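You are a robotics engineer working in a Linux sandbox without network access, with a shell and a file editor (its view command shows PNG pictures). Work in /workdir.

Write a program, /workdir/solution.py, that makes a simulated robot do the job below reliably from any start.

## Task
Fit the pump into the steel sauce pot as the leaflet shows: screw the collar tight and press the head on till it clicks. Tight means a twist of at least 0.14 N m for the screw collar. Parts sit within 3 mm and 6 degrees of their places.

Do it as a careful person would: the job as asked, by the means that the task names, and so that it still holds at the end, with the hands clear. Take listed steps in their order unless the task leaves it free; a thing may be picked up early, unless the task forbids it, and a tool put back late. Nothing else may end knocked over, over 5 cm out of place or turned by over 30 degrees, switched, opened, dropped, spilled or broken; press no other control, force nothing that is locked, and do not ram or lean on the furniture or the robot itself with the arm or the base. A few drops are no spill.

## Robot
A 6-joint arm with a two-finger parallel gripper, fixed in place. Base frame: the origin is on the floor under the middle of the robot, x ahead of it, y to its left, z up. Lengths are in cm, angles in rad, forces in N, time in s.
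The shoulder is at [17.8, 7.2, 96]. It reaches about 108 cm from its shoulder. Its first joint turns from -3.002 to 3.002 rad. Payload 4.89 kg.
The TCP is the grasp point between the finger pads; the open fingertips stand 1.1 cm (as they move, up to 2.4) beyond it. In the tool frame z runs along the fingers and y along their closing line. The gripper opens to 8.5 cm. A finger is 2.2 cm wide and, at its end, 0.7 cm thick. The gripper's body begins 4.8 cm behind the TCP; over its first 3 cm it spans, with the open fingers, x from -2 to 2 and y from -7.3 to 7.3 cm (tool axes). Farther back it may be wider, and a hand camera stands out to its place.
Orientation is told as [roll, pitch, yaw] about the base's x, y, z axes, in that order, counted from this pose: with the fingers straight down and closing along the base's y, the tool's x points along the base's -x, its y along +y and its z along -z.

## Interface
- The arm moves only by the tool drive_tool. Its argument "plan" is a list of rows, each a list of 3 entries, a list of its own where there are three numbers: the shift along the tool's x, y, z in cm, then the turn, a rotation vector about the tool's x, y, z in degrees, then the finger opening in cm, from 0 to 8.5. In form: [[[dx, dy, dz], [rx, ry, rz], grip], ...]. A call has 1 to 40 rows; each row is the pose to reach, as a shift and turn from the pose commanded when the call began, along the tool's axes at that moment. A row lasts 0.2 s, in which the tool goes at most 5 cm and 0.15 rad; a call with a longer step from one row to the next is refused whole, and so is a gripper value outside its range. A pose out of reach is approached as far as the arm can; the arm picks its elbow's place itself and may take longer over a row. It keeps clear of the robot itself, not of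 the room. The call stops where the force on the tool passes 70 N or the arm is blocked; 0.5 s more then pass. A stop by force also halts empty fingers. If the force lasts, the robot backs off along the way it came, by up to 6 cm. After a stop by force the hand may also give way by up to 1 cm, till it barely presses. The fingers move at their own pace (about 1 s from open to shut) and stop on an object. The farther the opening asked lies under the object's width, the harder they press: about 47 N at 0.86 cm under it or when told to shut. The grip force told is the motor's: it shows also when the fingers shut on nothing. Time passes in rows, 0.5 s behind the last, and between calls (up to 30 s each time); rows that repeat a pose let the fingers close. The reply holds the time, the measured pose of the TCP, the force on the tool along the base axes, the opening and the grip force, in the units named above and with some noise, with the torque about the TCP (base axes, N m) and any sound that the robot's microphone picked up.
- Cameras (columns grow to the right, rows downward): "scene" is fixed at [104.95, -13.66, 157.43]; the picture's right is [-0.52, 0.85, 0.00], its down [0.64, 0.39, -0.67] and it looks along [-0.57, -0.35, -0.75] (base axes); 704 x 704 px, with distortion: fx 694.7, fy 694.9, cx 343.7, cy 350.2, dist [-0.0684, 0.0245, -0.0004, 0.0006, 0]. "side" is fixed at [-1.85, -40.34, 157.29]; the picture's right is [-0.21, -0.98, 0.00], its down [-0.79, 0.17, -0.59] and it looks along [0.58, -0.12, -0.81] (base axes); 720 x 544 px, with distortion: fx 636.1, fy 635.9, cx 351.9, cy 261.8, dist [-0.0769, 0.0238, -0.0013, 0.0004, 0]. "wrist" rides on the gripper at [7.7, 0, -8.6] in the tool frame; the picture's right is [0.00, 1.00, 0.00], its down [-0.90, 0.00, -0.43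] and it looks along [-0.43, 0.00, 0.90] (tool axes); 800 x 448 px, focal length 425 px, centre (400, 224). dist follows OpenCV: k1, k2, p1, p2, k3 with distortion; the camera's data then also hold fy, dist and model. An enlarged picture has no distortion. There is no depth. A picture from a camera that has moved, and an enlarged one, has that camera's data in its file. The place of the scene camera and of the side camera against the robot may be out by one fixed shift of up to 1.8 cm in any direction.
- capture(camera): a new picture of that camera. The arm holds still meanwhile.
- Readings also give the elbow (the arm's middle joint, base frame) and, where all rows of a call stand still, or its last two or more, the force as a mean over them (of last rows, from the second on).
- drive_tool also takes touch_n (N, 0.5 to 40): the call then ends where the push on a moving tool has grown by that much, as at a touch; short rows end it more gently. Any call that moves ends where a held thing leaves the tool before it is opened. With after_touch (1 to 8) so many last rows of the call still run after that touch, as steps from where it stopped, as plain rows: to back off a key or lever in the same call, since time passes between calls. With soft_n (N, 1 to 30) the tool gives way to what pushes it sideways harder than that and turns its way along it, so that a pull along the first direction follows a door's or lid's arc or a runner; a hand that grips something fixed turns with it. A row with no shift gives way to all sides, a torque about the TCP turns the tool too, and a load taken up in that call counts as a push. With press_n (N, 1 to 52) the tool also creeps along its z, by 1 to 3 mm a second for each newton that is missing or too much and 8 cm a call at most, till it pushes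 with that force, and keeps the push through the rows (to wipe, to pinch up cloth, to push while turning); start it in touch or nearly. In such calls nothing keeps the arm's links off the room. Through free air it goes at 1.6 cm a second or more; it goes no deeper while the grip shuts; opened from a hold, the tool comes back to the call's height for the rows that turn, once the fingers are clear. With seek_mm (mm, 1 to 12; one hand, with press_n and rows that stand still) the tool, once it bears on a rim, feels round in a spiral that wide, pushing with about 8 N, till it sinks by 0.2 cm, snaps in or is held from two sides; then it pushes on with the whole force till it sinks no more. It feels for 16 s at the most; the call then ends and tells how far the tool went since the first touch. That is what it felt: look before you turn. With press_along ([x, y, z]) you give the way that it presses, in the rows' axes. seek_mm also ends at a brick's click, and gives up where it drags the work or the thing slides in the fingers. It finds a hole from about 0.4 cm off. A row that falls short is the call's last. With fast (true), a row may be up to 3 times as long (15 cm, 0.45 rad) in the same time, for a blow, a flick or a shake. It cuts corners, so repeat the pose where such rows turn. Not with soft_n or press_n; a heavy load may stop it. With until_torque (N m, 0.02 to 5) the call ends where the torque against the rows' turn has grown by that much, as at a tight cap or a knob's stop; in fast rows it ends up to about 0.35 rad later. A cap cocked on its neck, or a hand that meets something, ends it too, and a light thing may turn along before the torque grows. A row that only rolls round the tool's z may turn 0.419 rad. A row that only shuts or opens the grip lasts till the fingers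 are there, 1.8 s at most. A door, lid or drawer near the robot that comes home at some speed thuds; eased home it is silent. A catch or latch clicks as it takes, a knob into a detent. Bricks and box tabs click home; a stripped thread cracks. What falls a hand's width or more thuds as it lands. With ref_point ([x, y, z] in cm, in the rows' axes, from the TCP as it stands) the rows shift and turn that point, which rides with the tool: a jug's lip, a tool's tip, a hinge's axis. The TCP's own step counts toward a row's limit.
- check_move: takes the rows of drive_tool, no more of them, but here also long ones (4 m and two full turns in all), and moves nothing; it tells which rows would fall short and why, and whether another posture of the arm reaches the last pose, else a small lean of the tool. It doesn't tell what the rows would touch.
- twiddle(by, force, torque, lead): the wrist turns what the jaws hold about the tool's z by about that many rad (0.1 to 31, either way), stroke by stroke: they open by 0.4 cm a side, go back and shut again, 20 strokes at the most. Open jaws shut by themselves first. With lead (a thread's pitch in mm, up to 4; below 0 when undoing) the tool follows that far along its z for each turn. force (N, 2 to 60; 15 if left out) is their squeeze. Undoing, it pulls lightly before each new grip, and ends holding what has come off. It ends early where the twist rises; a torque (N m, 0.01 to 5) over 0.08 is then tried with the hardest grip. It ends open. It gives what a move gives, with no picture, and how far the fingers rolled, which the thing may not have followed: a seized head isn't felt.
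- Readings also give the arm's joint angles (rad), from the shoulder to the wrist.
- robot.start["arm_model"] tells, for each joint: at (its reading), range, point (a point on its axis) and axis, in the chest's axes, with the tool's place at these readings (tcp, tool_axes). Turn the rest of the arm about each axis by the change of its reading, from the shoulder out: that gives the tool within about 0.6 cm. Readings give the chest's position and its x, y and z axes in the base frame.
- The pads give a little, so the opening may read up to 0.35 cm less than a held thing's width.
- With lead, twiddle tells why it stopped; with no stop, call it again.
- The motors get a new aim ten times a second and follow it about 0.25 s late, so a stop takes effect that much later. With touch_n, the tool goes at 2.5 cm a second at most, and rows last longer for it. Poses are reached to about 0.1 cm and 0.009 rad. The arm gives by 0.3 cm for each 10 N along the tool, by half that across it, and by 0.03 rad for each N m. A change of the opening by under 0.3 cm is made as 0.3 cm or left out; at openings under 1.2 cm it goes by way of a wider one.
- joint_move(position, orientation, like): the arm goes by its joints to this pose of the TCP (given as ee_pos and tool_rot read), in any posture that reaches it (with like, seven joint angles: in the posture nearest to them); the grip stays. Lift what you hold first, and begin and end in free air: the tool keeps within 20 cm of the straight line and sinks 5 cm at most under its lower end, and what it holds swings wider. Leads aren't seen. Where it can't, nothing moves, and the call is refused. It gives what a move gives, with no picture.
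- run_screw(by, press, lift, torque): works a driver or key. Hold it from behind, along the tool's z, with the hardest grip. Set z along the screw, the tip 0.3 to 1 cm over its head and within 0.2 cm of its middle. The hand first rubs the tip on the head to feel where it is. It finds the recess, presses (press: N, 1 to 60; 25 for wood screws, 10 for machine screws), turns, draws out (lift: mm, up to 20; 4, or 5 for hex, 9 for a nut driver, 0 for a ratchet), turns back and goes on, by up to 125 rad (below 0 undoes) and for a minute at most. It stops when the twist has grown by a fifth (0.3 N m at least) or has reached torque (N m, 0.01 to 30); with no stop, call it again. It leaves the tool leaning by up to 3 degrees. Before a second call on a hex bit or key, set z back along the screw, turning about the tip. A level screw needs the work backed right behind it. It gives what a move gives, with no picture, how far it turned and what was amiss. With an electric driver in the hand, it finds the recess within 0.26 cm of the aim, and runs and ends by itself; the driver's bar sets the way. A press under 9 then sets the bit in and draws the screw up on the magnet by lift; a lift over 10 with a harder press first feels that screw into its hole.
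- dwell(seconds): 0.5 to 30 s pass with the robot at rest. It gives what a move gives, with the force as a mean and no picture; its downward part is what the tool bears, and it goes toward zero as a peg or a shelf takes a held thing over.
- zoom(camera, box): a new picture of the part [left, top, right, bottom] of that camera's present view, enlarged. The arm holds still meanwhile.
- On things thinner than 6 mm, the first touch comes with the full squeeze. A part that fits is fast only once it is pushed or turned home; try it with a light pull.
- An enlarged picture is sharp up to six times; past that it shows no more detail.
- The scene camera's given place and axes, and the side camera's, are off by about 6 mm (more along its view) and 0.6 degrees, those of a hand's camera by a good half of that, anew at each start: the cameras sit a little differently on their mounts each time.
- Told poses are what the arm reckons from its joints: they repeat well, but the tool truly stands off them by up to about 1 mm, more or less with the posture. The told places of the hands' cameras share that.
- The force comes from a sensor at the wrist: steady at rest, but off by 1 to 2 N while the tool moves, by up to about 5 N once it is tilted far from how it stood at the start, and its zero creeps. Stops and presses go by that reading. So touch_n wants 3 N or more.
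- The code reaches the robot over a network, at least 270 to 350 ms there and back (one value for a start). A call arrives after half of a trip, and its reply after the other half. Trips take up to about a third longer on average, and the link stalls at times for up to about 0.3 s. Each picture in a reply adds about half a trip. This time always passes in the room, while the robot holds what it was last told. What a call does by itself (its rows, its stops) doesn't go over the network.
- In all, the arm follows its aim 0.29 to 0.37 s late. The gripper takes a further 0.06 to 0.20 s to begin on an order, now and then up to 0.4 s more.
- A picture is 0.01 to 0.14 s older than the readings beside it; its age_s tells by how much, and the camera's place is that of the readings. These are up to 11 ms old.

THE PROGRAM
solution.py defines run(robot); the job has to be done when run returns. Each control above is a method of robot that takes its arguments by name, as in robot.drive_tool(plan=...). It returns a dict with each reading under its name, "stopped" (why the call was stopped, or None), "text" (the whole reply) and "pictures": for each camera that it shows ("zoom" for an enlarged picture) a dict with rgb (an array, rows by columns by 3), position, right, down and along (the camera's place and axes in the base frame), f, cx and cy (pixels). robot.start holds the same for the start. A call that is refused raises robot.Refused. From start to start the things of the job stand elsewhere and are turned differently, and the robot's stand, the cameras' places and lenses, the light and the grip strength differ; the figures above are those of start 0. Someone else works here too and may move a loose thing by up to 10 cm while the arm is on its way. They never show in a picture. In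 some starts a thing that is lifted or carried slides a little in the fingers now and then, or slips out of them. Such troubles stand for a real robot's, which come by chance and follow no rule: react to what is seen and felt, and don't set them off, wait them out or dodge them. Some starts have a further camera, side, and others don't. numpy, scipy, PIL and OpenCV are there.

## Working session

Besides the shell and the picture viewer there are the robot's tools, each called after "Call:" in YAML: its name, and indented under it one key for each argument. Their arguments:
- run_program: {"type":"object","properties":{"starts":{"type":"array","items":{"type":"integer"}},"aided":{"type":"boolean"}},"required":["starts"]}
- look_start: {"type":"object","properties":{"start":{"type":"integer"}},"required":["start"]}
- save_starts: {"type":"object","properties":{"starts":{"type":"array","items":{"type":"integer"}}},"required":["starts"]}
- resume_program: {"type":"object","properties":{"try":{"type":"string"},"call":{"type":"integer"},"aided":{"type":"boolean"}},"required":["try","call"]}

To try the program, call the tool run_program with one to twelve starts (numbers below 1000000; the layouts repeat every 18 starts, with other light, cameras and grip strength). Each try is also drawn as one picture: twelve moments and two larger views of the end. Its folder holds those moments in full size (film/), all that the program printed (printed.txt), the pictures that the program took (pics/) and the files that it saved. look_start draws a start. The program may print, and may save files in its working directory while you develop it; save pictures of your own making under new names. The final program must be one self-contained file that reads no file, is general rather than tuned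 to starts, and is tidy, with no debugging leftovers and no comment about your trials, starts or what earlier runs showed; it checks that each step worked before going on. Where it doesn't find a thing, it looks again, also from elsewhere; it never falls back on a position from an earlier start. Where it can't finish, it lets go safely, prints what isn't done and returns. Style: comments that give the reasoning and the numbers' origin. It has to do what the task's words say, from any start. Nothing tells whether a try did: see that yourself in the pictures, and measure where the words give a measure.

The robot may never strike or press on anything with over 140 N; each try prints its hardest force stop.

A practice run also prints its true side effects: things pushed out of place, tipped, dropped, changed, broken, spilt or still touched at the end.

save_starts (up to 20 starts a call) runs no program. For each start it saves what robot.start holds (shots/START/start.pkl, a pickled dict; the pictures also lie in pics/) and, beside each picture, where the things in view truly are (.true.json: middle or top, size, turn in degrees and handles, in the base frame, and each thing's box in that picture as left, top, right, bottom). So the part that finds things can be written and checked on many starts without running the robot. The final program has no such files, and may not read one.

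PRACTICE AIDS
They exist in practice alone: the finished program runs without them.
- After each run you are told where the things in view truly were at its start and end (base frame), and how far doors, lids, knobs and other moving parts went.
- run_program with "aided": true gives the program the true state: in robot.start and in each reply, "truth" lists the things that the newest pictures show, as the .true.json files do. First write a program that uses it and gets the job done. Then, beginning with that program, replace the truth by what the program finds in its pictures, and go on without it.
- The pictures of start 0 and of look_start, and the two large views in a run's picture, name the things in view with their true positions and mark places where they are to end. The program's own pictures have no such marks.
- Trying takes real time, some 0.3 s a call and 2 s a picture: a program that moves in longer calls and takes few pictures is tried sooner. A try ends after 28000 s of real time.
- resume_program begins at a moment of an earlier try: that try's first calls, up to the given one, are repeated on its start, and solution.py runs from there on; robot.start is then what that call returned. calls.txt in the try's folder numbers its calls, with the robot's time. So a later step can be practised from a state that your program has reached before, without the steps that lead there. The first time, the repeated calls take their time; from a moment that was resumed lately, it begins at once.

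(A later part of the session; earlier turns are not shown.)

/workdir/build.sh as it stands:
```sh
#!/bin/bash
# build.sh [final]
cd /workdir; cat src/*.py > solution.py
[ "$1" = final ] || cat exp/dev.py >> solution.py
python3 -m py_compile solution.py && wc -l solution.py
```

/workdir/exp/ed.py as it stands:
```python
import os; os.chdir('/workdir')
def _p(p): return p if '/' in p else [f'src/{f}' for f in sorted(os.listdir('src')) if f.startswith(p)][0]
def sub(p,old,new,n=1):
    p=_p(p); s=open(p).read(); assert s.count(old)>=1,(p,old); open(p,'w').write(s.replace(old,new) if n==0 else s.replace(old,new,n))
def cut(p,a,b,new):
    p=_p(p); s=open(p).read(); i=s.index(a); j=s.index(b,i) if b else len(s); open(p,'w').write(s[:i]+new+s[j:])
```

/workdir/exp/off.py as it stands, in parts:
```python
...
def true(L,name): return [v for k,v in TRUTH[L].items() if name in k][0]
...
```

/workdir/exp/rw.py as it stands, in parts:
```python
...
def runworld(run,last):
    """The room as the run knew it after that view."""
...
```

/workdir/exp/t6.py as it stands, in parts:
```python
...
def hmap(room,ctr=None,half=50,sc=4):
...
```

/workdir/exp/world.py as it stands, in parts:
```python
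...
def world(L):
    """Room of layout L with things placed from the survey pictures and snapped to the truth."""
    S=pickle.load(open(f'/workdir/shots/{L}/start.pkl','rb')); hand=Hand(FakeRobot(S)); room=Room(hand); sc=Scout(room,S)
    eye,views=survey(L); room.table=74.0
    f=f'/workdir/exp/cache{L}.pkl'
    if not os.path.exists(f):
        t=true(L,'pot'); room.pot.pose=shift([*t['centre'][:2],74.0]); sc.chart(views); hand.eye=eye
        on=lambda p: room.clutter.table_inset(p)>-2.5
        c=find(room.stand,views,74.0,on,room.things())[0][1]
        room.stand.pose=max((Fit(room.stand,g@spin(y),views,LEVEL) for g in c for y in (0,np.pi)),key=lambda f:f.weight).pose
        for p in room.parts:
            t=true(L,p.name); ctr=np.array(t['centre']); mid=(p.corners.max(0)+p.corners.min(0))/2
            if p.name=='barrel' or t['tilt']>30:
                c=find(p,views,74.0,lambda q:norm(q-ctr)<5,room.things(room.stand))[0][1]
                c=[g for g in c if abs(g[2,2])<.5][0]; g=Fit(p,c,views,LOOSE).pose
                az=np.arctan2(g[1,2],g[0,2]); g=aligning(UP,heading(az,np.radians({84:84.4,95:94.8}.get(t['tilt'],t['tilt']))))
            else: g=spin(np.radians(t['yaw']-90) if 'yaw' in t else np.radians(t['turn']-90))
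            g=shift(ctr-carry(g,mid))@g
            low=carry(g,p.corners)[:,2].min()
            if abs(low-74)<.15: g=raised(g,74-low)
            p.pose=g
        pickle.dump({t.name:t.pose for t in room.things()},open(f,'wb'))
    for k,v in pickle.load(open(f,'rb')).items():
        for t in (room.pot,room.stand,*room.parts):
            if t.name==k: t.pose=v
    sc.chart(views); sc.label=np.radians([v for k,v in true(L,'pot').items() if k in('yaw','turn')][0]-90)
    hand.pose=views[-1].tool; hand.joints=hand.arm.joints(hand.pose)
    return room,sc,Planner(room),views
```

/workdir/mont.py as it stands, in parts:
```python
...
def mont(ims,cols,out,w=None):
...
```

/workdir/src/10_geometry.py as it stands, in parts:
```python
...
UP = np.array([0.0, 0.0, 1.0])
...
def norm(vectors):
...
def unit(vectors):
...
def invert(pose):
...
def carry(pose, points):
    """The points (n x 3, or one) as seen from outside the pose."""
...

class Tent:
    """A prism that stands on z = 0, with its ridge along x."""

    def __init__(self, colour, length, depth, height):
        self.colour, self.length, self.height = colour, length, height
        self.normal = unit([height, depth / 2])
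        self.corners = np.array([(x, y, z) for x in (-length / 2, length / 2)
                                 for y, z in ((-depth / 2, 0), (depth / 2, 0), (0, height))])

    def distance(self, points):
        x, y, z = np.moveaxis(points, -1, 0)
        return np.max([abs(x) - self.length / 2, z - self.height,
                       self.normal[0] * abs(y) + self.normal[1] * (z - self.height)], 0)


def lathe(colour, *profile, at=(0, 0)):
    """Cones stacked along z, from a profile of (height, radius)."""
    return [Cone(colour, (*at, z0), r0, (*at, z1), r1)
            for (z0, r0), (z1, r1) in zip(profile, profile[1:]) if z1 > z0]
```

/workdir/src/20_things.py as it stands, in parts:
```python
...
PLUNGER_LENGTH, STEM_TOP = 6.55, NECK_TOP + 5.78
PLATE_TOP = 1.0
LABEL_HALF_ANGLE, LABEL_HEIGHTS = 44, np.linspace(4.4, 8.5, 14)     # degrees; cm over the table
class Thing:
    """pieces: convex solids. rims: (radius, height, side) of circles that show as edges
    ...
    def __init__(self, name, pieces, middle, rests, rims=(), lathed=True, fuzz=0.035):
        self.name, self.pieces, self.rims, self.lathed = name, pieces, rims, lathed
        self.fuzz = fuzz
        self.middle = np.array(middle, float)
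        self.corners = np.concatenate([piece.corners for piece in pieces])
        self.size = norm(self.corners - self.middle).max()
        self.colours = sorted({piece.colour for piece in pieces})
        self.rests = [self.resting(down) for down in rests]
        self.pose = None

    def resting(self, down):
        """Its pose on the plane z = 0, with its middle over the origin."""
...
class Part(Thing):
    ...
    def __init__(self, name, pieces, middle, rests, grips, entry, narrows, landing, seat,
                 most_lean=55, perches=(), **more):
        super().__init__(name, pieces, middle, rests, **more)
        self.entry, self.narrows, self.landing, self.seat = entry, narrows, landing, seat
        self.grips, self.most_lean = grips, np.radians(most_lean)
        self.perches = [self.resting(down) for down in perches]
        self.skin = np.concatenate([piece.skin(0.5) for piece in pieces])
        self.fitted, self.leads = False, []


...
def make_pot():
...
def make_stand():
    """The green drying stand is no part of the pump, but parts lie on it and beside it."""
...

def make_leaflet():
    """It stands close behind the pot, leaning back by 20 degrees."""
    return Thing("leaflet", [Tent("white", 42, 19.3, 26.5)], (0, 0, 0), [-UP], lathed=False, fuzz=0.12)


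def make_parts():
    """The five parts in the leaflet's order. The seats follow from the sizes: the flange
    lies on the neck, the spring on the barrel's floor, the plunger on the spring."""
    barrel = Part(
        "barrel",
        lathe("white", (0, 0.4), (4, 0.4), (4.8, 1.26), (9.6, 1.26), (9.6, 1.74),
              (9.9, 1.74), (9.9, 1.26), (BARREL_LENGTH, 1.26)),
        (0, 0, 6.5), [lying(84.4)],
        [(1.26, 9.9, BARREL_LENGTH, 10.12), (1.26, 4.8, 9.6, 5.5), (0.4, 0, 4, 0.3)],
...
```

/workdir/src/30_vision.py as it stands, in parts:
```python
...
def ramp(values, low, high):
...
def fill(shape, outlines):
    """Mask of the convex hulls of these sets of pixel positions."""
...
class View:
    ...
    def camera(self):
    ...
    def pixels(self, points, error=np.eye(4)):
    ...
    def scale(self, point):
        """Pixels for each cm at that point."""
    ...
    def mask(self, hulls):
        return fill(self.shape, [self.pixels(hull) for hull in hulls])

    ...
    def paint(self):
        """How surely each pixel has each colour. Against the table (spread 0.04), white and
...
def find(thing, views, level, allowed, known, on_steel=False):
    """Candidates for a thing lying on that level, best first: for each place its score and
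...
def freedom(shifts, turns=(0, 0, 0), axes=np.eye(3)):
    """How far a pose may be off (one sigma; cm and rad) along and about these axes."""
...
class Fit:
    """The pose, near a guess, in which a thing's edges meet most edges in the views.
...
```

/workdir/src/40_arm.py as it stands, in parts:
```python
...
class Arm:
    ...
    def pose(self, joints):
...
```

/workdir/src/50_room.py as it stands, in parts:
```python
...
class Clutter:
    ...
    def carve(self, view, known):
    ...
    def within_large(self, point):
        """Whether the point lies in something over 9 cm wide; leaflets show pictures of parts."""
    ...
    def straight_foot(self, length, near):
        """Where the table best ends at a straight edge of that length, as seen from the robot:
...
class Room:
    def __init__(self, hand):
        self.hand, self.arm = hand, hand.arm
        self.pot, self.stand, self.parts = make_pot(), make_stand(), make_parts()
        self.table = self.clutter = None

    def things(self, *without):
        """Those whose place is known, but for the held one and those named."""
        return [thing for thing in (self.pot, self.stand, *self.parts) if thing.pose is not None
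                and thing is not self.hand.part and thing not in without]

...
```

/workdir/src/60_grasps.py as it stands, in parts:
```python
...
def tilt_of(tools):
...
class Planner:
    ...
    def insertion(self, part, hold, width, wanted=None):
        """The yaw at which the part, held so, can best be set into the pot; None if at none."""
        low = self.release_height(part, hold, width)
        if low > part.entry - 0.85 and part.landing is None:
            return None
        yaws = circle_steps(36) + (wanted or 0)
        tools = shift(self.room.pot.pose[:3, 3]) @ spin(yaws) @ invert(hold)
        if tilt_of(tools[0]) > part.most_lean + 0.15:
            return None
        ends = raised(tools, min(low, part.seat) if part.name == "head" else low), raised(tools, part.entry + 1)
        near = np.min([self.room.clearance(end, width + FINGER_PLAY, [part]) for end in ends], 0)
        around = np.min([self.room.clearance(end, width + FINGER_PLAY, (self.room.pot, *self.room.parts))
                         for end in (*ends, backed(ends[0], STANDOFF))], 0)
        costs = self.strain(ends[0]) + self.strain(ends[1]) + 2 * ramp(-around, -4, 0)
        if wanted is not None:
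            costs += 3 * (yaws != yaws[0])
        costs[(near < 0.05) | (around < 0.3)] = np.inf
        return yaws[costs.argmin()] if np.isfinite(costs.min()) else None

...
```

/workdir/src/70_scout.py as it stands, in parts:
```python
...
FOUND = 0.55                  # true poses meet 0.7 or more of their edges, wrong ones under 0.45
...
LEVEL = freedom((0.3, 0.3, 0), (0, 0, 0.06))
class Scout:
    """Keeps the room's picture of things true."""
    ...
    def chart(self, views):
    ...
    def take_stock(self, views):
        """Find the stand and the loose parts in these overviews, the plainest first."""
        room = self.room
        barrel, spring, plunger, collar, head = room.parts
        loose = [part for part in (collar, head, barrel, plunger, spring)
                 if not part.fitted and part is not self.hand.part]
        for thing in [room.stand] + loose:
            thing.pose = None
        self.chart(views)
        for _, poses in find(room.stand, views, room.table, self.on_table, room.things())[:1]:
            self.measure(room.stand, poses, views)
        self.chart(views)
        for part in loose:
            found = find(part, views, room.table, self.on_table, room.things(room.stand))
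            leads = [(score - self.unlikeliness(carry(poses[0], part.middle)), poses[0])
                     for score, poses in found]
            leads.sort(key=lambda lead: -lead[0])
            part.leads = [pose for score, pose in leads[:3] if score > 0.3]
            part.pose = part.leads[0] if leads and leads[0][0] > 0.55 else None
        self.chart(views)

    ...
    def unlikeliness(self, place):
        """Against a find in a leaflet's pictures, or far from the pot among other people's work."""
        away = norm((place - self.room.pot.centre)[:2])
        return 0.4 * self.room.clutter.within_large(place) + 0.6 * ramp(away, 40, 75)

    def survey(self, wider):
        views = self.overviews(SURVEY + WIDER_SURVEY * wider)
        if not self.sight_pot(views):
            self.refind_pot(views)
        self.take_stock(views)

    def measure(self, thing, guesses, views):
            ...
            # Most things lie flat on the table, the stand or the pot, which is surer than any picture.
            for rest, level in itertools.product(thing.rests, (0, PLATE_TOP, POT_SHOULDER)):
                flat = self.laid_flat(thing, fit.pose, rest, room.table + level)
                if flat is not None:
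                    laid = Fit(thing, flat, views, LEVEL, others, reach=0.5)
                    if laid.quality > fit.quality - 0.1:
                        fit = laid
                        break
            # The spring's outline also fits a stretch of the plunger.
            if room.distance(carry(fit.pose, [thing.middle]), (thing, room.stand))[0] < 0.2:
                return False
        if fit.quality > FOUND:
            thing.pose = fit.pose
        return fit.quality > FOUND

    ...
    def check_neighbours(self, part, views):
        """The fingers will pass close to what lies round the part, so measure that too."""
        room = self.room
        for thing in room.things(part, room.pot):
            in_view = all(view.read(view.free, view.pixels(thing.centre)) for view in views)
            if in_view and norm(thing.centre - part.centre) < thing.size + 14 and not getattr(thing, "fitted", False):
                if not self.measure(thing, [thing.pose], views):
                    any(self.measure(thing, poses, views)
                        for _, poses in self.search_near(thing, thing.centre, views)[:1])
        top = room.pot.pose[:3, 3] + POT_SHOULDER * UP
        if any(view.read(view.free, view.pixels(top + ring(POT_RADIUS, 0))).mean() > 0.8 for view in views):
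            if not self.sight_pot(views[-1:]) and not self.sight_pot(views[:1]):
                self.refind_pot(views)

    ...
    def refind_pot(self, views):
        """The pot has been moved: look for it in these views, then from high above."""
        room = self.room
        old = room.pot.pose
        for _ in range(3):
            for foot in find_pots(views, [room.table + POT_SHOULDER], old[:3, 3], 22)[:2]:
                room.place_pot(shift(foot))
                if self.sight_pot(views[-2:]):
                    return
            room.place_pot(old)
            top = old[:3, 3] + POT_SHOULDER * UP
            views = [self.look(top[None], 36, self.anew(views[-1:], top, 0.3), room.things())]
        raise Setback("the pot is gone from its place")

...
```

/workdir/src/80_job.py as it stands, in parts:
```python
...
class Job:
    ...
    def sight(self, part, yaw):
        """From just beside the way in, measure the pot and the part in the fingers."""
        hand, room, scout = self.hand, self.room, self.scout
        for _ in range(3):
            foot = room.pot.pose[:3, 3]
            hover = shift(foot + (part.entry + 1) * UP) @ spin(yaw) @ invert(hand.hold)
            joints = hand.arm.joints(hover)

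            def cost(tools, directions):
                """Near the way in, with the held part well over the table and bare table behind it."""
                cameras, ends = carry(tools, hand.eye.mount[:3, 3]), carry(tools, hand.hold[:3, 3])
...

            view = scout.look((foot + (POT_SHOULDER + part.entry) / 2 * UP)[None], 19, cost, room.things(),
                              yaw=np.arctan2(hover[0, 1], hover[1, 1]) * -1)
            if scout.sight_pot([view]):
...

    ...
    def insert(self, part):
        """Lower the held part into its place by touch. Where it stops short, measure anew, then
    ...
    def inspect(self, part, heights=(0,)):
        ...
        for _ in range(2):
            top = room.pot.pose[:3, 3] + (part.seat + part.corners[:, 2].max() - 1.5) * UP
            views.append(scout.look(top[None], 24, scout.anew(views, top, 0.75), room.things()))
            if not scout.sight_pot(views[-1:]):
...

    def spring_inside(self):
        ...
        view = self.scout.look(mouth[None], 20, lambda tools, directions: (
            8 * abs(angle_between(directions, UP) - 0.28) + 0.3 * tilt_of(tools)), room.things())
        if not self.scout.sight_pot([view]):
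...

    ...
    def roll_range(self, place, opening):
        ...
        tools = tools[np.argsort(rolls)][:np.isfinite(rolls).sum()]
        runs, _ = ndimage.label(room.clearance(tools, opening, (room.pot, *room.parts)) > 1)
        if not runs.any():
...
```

```bash
cd /workdir && cat > /tmp/e9.py <<'E'
import sys; sys.path.insert(0,'/workdir/exp')
from ed import *
cut('10','class Tent:','def lathe(colour','''class Prism:
    """A convex section in y and z, told anticlockwise, drawn out along x."""

    def __init__(self, colour, length, section):
        self.colour, self.length, self.section = colour, length, np.array(section, float)
        sides = np.roll(self.section, -1, 0) - self.section
        self.normals = unit(sides[:, ::-1] * [1, -1])
        # Points all along its edges, as its true corners may lie behind the camera.
        shares, ends = np.linspace(0, 1, 24), (-length / 2, length / 2)
        self.corners = np.array([
            point for corner, side in zip(self.section, sides) for share in shares
            for point in [(x, *corner + share * side) for x in ends] + [(ends[0] + share * length, *corner)]])

    def distance(self, points):
        out = ((points[..., None, 1:] - self.section) * self.normals).sum(-1).max(-1)
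        return np.max([out, abs(points[..., 0]) - self.length / 2, points[..., 2] - self.section[:, 1].max()], 0)


def lathe(colour''')
cut('20','def make_leaflet','def make_parts','''def make_leaflet():
    """It stands close behind the pot and leans back on a strut. Its origin is at its front."""
    wedge = Prism("white", LEAFLET_WIDTH, [(0, 0), (19.3, 0), (14.1, 26.5)])
    return Thing("leaflet", [wedge], (0, 10, 10), [-UP], lathed=False, fuzz=0.12)


''')
sub('20','PLATE_TOP = 1.0','PLATE_TOP, LEAFLET_WIDTH = 1.0, 42.0')
sub('30','''        return fill(self.shape, [self.pixels(hull) for hull in hulls])''','''        ahead = [hull[carry(invert(self.camera), hull)[:, 2] > 0.5] for hull in hulls]
        return fill(self.shape, [self.pixels(hull) for hull in ahead if len(hull)])''')
sub('50','''self.pot, self.stand, self.parts = make_pot(), make_stand(), make_parts()
''','''self.pot, self.stand, self.leaflet = make_pot(), make_stand(), make_leaflet()
        self.parts = make_parts()
        self.pump = (self.pot, *self.parts)
''')
sub('50','''for thing in (self.pot, self.stand, *self.parts) if thing.pose is not None
''','''for thing in (self.stand, self.leaflet, *self.pump) if thing.pose is not None
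''')
sub('60','(self.room.pot, *self.room.parts)','self.room.pump')
sub('80','(room.pot, *room.parts)','room.pump')
sub('80','19, cost, room.things(),','19, cost, room.pump,')
sub('80','top, 0.75), room.things()))','top, 0.75), room.pump))')
sub('80','tilt_of(tools)), room.things())','tilt_of(tools)), room.pump)')
sub('70','top, 0.3), room.things())]','top, 0.3), room.pump)]')
sub('70','room.things(part, room.pot):','room.things(part, room.pot, room.leaflet):')
sub('70','Find the stand and the loose','Find the leaflet, the stand and the loose')
sub('70','''        for thing in [room.stand] + loose:
            thing.pose = None
        self.chart(views)
''','''        for thing in [room.leaflet, room.stand] + loose:
            thing.pose = None
        self.chart(views)
        fit = Fit(room.leaflet, room.clutter.straight_foot(LEAFLET_WIDTH, room.pot.pose[:3, 3]), views,
                  freedom((1, 1, 0), (0, 0, 0.04)), room.things(), reach=2.5, pivot=None)
        if fit.quality > FOUND + 0.05:     # its print has edges everywhere
            room.leaflet.pose = fit.pose
''')
sub('70',', reach=2.5, pivot=None)',', reach=2.5)')
sub('exp/world.py','''    sc.chart(views); sc.label''','''    sc.chart(views); f=Fit(room.leaflet, room.clutter.straight_foot(42, room.pot.pose[:3, 3]), views, freedom((1, 1, 0), (0, 0, 0.04)), room.things(), reach=2.5); room.leaflet.pose=f.pose
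    sc.chart(views); sc.label''')
E
python /tmp/e9.py; ./build.sh; cd exp; cat > t26.py <<'E'
from rw import *
out=[]
runs=['023_start%d'%s for s in range(100,112)]+['024_start%d'%s for s in range(112,118)]
for run in runs:
    room,sc,pl,V=runworld(run,11); views=list(V.values())[:5]; L=int(run[-3:])%18; t=time.time()
    sc.take_stock(views); lf=room.leaflet
    print(L,lf.pose is not None and round(Fit(lf,lf.pose,views,LEVEL,room.things(lf)).quality,2),[round(norm((carry(p.pose,(p.corners.max(0)+p.corners.min(0))/2)-true(L,p.name)['centre'])[:2]),1) for p in room.parts],round(time.time()-t),end=' | ')
    for v in list(V.values())[5:]: room.clutter.carve(v,room.things())
    out.append(hmap(room,half=55,sc=2))
mont(out,6,'/workdir/view/a.png',1320)
E
python t26.py
```

```text
  File "solution.py", line 170
    def lathe(colourdef lathe(colour, *profile, at=(0, 0)):
                        ^^^^^
SyntaxError: invalid syntax
Traceback (most recent call last):
  File "/workdir/exp/t26.py", line 1, in <module>
    from rw import *
  File "/workdir/exp/rw.py", line 1, in <module>
    from world import *
  File "/workdir/exp/world.py", line 1, in <module>
    from off import *
  File "/workdir/exp/off.py", line 3, in <module>
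    for f in sorted(glob.glob('/workdir/src/[1-7]*.py')): exec(compile(open(f).read(),f,'exec'))
                                                               ~~~~~~~^^^^^^^^^^^^^^^^^^^^^^^^^
  File "/workdir/src/10_geometry.py", line 164
    def lathe(colourdef lathe(colour, *profile, at=(0, 0)):
                        ^^^^^
SyntaxError: invalid syntax
```

View /workdir/view/a.png

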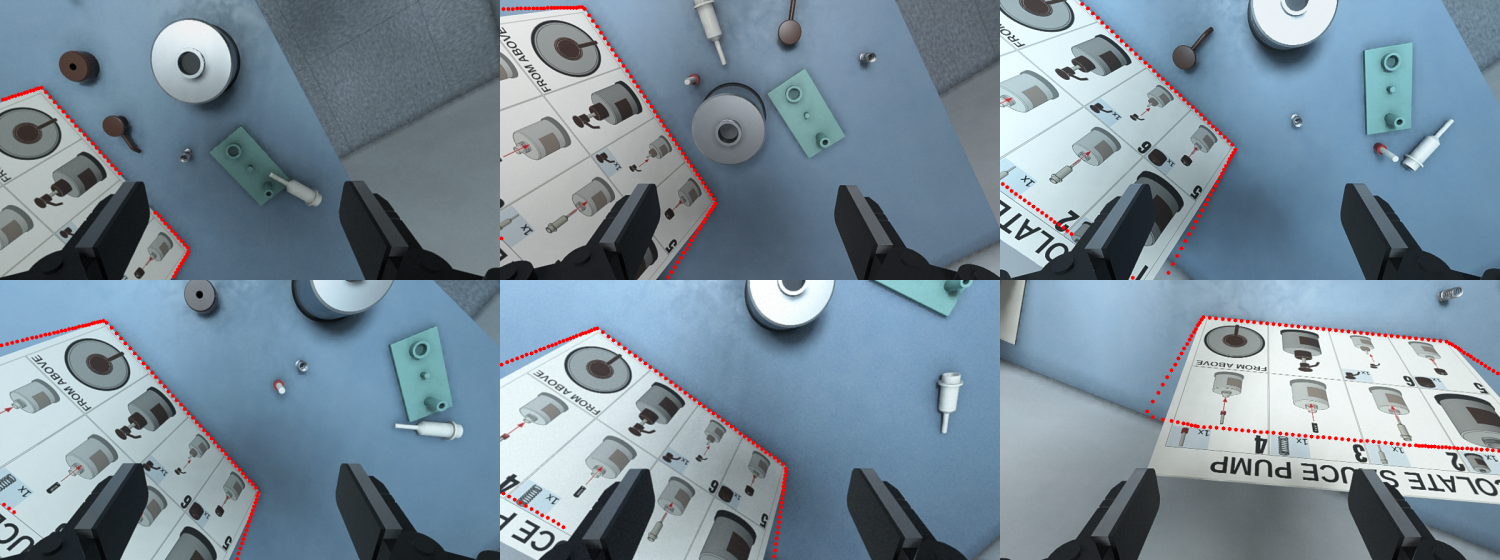

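```bash
cd /workdir && sed -i 's/def lathe(colourdef lathe(colour/def lathe(colour/' src/10_geometry.py && ./build.sh && cd exp && python t26.py
```

```text
2346 solution.py
10 0.81 [0.4, 0.1, 0.2, 0.1, 0.1] 9 | 11 0.77 [0.2, 0.6, 0.2, 0.2, 0.0] 11 | 12 0.74 [0.1, 0.1, 0.0, 0.1, 0.0] 10 | 13 0.78 [0.1, 0.1, 0.1, 0.0, 0.1] 9 | 14 0.81 [0.2, 0.2, 0.1, 0.2, 0.2] 8 | 15 0.76 [0.2, 0.0, 0.1, 0.1, 0.2] 10 | 16 0.85 [0.2, 0.1, 0.3, 0.2, 0.0] 11 | 17 0.85 [0.1, 0.1, 0.1, 0.1, 0.1] 12 | 0 0.79 [0.2, 0.1, 0.1, 0.2, 0.1] 8 | 1 0.92 [0.3, 0.3, 0.2, 0.2, 0.4] 12 | 2 0.85 [0.1, 0.1, 0.1, 0.2, 0.1] 9 | Traceback (most recent call last):
  File "/workdir/exp/t26.py", line 7, in <module>
    print(L,lf.pose is not None and round(Fit(lf,lf.pose,views,LEVEL,room.things(lf)).quality,2),[round(norm((carry(p.pose,(p.corners.max(0)+p.corners.min(0))/2)-true(L,p.name)['centre'])[:2]),1) for p in room.parts],round(time.time()-t),end=' | ')
                                                                                                              ~~~~~^^^^^^^^^^^^^^^^^^^^^^^^^^^^^^^^^^^^^^^^^^^^^^
  File "/workdir/src/10_geometry.py", line 81, in carry
    return pose[..., :3, :3] @ points + pose[..., :3, 3]
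           ~~~~^^^^^^^^^^^^^
TypeError: 'NoneType' object is not subscriptable
```

```bash
cd /workdir && grep -m6 " find " runs/023_start111/log.txt | cut -c1-170; cd exp; sed -i 's/\[round(norm((carry(p.pose/[p.pose is not None and round(norm((carry(p.pose/' t26.py; python t26.py | tr '|' '\n' | tail -7
```

```text
[60s c24]   find stand [1, 2, 3, 4, 5] [(1.28, 1, [76.3, -46.9, 74.5])]
[60s c24]   find collar [1, 2, 3, 4, 5] [(1.38, 3, [57.7, -37.4, 75.7]), (0.78, 3, [44.4, -58.7, 76.4]), (0.36, 3, [70.0, -59.4, 76.4])]
[60s c24]   find head [1, 2, 3, 4, 5] [(1.22, 4, [44.2, -58.6, 75.9]), (0.45, 4, [71.3, -59.8, 75.6]), (0.41, 4, [58.6, -37.5, 75.9])]
[60s c24]   find barrel [1, 2, 3, 4, 5] [(1.17, 1, [68.2, -60.6, 75.4]), (0.74, 1, [45.6, -70.5, 75.4]), (0.58, 1, [44.2, -77.8, 75.4])]
[60s c24]   find plunger [1, 2, 3, 4, 5] [(1.33, 1, [79.0, -32.9, 76.6]), (0.47, 1, [63.8, -70.1, 74.8]), (0.4, 1, [75.9, -72.1, 74.8])]
[60s c24]   find spring [1, 2, 3, 4, 5] [(0.53, 2, [46.9, -67.3, 74.7]), (0.49, 2, [83.1, -56.8, 75.7]), (0.43, 2, [84.8, -73.8, 74.7])]
 4 0.87 [0.1, 0.1, 0.0, 0.1, 0.1] 13 
 5 0.73 [0.2, 0.1, 0.4, 0.1, 0.1] 10 
 6 0.78 [0.0, 0.1, 0.1, 0.1, 0.1] 10 
 7 0.8 [0.2, 0.4, 0.1, 8.6, 8.0] 8 
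 8 0.8 [0.1, 0.1, 0.3, 0.2, 0.2] 12 
 9 0.76 [0.1, 0.1, 0.2, 0.2, 0.3] 11 
 
```

View /workdir/view/a.png

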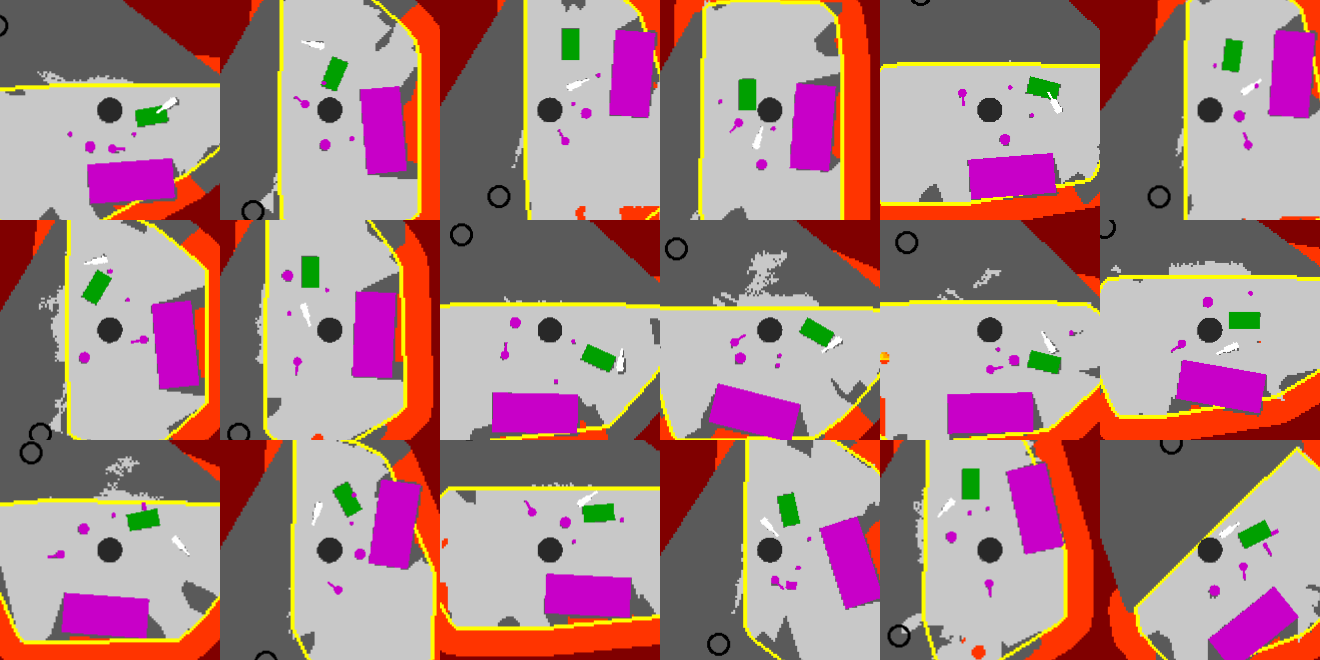

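```bash
cd /workdir && grep -m3 " find " runs/024_start115/log.txt | cut -c1-170; grep -E "examine (collar|head)" runs/024_start115/log.txt | cut -c1-100; for f in runs/02[34]*/log.txt; do grep -m1 " find collar" $f | grep -oE "\([0-9.]+, [0-9]" | head -2 | tr -d '(\n' | sed -E 's/, [0-9]/ /g'; echo -n "| "; done; cd exp; python - <<'E'
from rw import *
room,sc,pl,V=runworld('024_start115',11); out=[]; c=np.array([38,31,75.])
for k in range(1,6):
    v=V[k]; s=260/(24*v.scale(c)); m=v.pixels(c); M=np.array([[s,0,130-s*m[0]],[0,s,130-s*m[1]]]); w=lambda im: cv2.warpAffine(im,M,(260,260))
    out+=[np.r_[w(v.rgb[:,:,::-1].copy()),w((cv2.merge([v.paint['table'],1-v.free.astype(np.float32),v.paint['brown']])*255).astype(np.uint8))]]
mont(out,5,'/workdir/view/a.png',1100)
E
```

```text
[62s c24]   find stand [1, 2, 3, 4, 5] [(1.23, 1, [41.2, 66.9, 74.4]), (0.36, 1, [62.9, 52.4, 74.4])]
[62s c24]   find collar [1, 2, 3, 4, 5] [(0.74, 3, [42.3, 29.4, 76.4]), (0.72, 3, [34.0, 31.7, 75.6]), (0.44, 3, [66.1, 34.6, 76.4])]
[62s c24]   find head [1, 2, 3, 4, 5] [(0.57, 4, [34.6, 31.7, 75.8]), (0.56, 4, [42.2, 29.6, 75.8]), (0.43, 4, [66.5, 34.6, 75.8])]
[397s c157]    > examine collar <[34.03 31.61 73.94] tilt0.0 yaw-1>
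[445s c182]    > examine collar <[42.44 31.14 76.39] tilt90.0 yaw84>
[637s c265]    > examine head <[41.62 29.42 73.94] tilt0.0 yaw22>
[712s c292]    > examine head <[36.77 32.2  77.04] tilt180.0 yaw-50>
[760s c306]    > examine head <[45.72 33.83 75.82] tilt89.8 yaw180>
[797s c321]    > examine head <[53.04 26.67 73.97] tilt0.5 yaw-90>
1.41 0.78 | 1.12 0.85 | 1.27 0.79 | 1.25 0.84 | 1.28 0.82 | 1.25 0.89 | 1.03 0.85 | 1.54 0.73 | 1.22 0.9 | 1.11 0.88 | 1.12 0.88 | 1.38 0.78 | 0.95 0.75 | 1.45 0.86 | 1.42 0.81 | 0.74 0.72 | 1.25 0.68 | 1.13 0.91 | 1.37 0.79 | 1.22 0.85 | 
```

View /workdir/view/a.png

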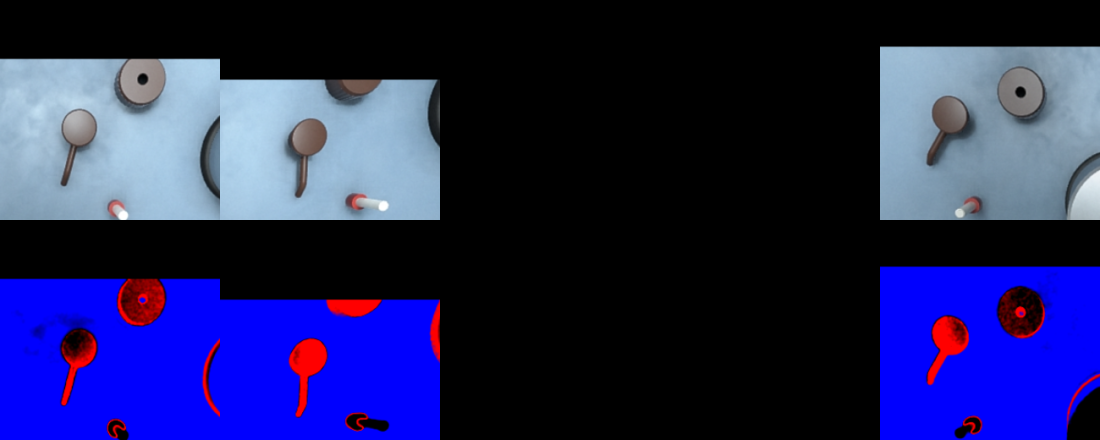

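```bash
cd /workdir && cat > /tmp/e10.py <<'E'
import sys; sys.path.insert(0,'/workdir/exp')
from ed import *
cut('70','            found = find(part, views, room.table','            leads.sort(','''            # Glare can take the colour out of a part, so its edges count as well.
            leads = []
            for score, poses in find(part, views, room.table, self.on_table, room.things(room.stand))[:4]:
                fit = max((Fit(part, pose, views, LEVEL, room.things(room.stand)) for pose in poses),
                          key=lambda fit: fit.quality)
                leads.append((score + fit.quality - 0.5 - self.unlikeliness(carry(fit.pose, part.middle)),
                              fit.pose))
''')
cut('70',"            # The spring's outline also fits","        if fit.quality > FOUND:\n            thing.pose","""            # Nothing lies inside the pump; and the spring's outline also fits the plunger's piston.
            middle = carry(fit.pose, [thing.middle])
            if any(other.distance(middle, other.pose)[0] < 0.2 for other in others
                   if other is room.pot or other.fitted or other.name == "plunger"):
                return False
""")
sub('20','''        self.pose = None

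    def resting''','''        self.pose, self.fitted = None, False

    def resting''')
sub('20','self.fitted, self.leads = False, []','self.leads = []')
sub('70','not getattr(thing, "fitted", False)','not thing.fitted')
E
python /tmp/e10.py; ./build.sh; cd exp; cat > t28.py <<'E'
from rw import *
import off
U=Scout.unlikeliness
for run in sys.argv[1:]:
    room,sc,pl,V=runworld(run,11); views=list(V.values())[:5]; L=int(run.split('start')[1])%18; t=time.time(); rec={}
    def un(self,place):
        f=sys._getframe(1).f_locals; u=U(self,place); p=f['part']; ok=norm((carry(f['fit'].pose,(p.corners.max(0)+p.corners.min(0))/2)-true(L,p.name)['centre'])[:2])<1.2
        rec.setdefault(p.name[:2],[]).append(f"{'*' if ok else ''}{f['score']+f['fit'].quality-.5-u:.1f}"); return u
    Scout.unlikeliness=un; sc.take_stock(views)
    print(L,' '.join(k+':'+','.join(v[:3]) for k,v in rec.items()),round(time.time()-t),flush=True)
E
python t28.py 023_start{100..109} > /tmp/a.txt & python t28.py 023_start{110,111} 024_start{112..119}; wait; cat /tmp/a.txt
```

```text
2352 solution.py
2 co:*1.2,0.6,0.4 he:*1.6,0.3,0.1 ba:*1.6,-0.4,-0.6 pl:*1.1,-0.6,0.4 sp:*1.0,0.4,0.3 19
3 co:*1.4,0.6,0.1 he:*1.5,0.3,0.1 ba:*1.5,0.2,0.1 pl:*1.5,0.1,0.5 sp:0.6,*0.5,0.2 27
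4 co:*1.2,0.6,0.2 he:*1.4,0.4,0.1 ba:*1.8,-0.1,0.0 pl:*1.2,0.8,0.6 sp:*0.4,0.5,0.7 22
5 co:*1.5,0.6,0.2 he:*1.6,0.3,0.2 ba:*1.6,0.2,-0.1 pl:0.8,0.7,0.4 sp:*1.2,0.4,0.3 21
6 co:*1.7,0.6,0.1 he:*1.6,0.3,0.1 ba:*1.6,-0.1,-0.0 pl:*1.3,0.7,0.4 sp:*1.2,0.3,0.3 20
7 co:0.5,*0.9 he:*1.6,0.3,-0.4 ba:*1.4,-0.6,-0.4 pl:*1.3,0.4,-0.7 sp:*1.3,0.3,-0.2 16
8 co:*1.3,0.5,0.2 he:*1.3,0.3,0.2 ba:*1.8,-0.5 pl:*1.3,0.7,0.5 sp:*1.0,0.4,0.6 21
9 co:*1.3,0.7,0.2 he:*1.7,0.3,0.4 ba:*1.5,0.1,0.2 pl:*1.7,0.6,0.2 sp:*0.8,0.7,0.5 22
10 co:*1.5,0.6,0.1 he:*1.6,0.2 ba:*1.0,-0.8,-0.7 pl:*1.3,0.4,-0.2 sp:*1.1,0.2,0.0 16
11 co:*1.5,0.6,0.1 he:*1.7,0.3,0.1 ba:*1.7,0.2,-0.2 pl:*1.3,0.5,0.7 sp:*1.1,0.6,0.2 22
10 co:*1.5,0.5 he:*1.6,0.2,0.3 ba:*1.0,-0.4,-0.3 pl:*1.3,0.4,0.4 sp:*0.9,0.2,0.1 18
11 co:*1.3,0.6 he:*1.6,0.3,0.1 ba:*1.4,0.2,0.0 pl:*1.2,0.4,0.2 sp:*0.9,0.6,0.4 22
12 co:*1.5,0.6,0.2 he:*1.6,0.3,0.1 ba:*1.6,-0.5,-0.2 pl:*1.7,0.7,0.5 sp:*1.3,0.5,0.4 20
13 co:*1.4,0.6,0.2 he:*1.6,0.4,0.1 ba:*1.7,-0.5,-0.5 pl:*1.4,0.7,-0.6 sp:*1.0,0.5,0.7 20
14 co:*1.4,0.7 he:*1.6,0.3,0.0 ba:*1.4,-0.2,0.2 pl:*1.5,0.4,0.5 sp:*1.2,0.2,0.3 18
15 co:*1.5,0.7,0.2 he:*1.6,0.4,0.3 ba:*1.7,0.1,0.2 pl:*1.1,-0.3,0.4 sp:*1.2,0.3,-0.1 22
16 co:*1.2,0.7 he:*1.5,0.4,0.1 ba:*1.4,0.2,0.0 pl:*1.3,0.5,0.7 sp:*1.2,0.4,0.2 19
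17 co:*1.7,0.6,0.1 he:*1.5,0.3,0.2 ba:*1.9,0.1,0.1 pl:*1.4,0.7,0.4 sp:*1.2,0.5,0.6 24
0 co:*1.4,0.7 he:*1.6,0.1 ba:*1.3,0.2,-0.4 pl:*1.4,0.3,0.4 sp:*0.8,0.1,0.2 14
1 co:*1.2,0.7,0.1 he:*1.4,0.3,0.3 ba:*1.4,0.2,-0.3 pl:*1.4,0.4,0.5 sp:*1.1,0.5,0.4 24
```

```bash
cd /workdir && cat > /tmp/e11.py <<'E'
import sys; sys.path.insert(0,'/workdir/exp')
from ed import *
cut('70','''        """Against a find in a leaflet's''','    def survey','''        """Against a find inside something else, or far from the pot among other people's work."""
        room = self.room
        inside = room.clutter.within_large(place) or room.distance(place[None], [room.stand])[0] < 0.3
        return 0.5 * inside + 0.6 * ramp(norm((place - room.pot.centre)[:2]), 40, 75)

''')
E
python /tmp/e11.py; ./build.sh; cd exp; sed -i "s/-.5-u:.1f}\")/-.5-u:.1f}\"+(str(place.round()) if not ok and f['score']+f['fit'].quality-.5-u>.45 and p.name[0] in 'sp' else ''))/" t28.py; python t28.py 023_start{101,103,107,111} | sed 's/.*pl:/pl:/' > /tmp/a.txt & python t28.py 024_start{112,113,116,117} | sed 's/.*pl:/pl:/'; wait; cat /tmp/a.txt
```

```text
2353 solution.py
pl:*1.2,0.3,0.1 sp:*0.4,-0.0,0.2 20
pl:0.8[49. 86. 75.],0.2,0.4 sp:*1.2,-0.1,-0.2 20
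pl:*1.3,0.2,0.5[50. 64. 77.] sp:*1.0,-0.1,0.1 22
pl:*1.7,0.1,0.2 sp:*0.8,0.2,0.0 23
pl:*1.2,0.4,0.2 sp:*0.9,0.1,-0.1 19
pl:*1.4,0.2,-0.7 sp:*1.0,-0.0,0.2 18
pl:*1.4,0.2,0.4 sp:*1.2,-0.0,0.1 23
pl:*1.5,0.1,0.0 sp:0.1,*0.5,0.2 22
```

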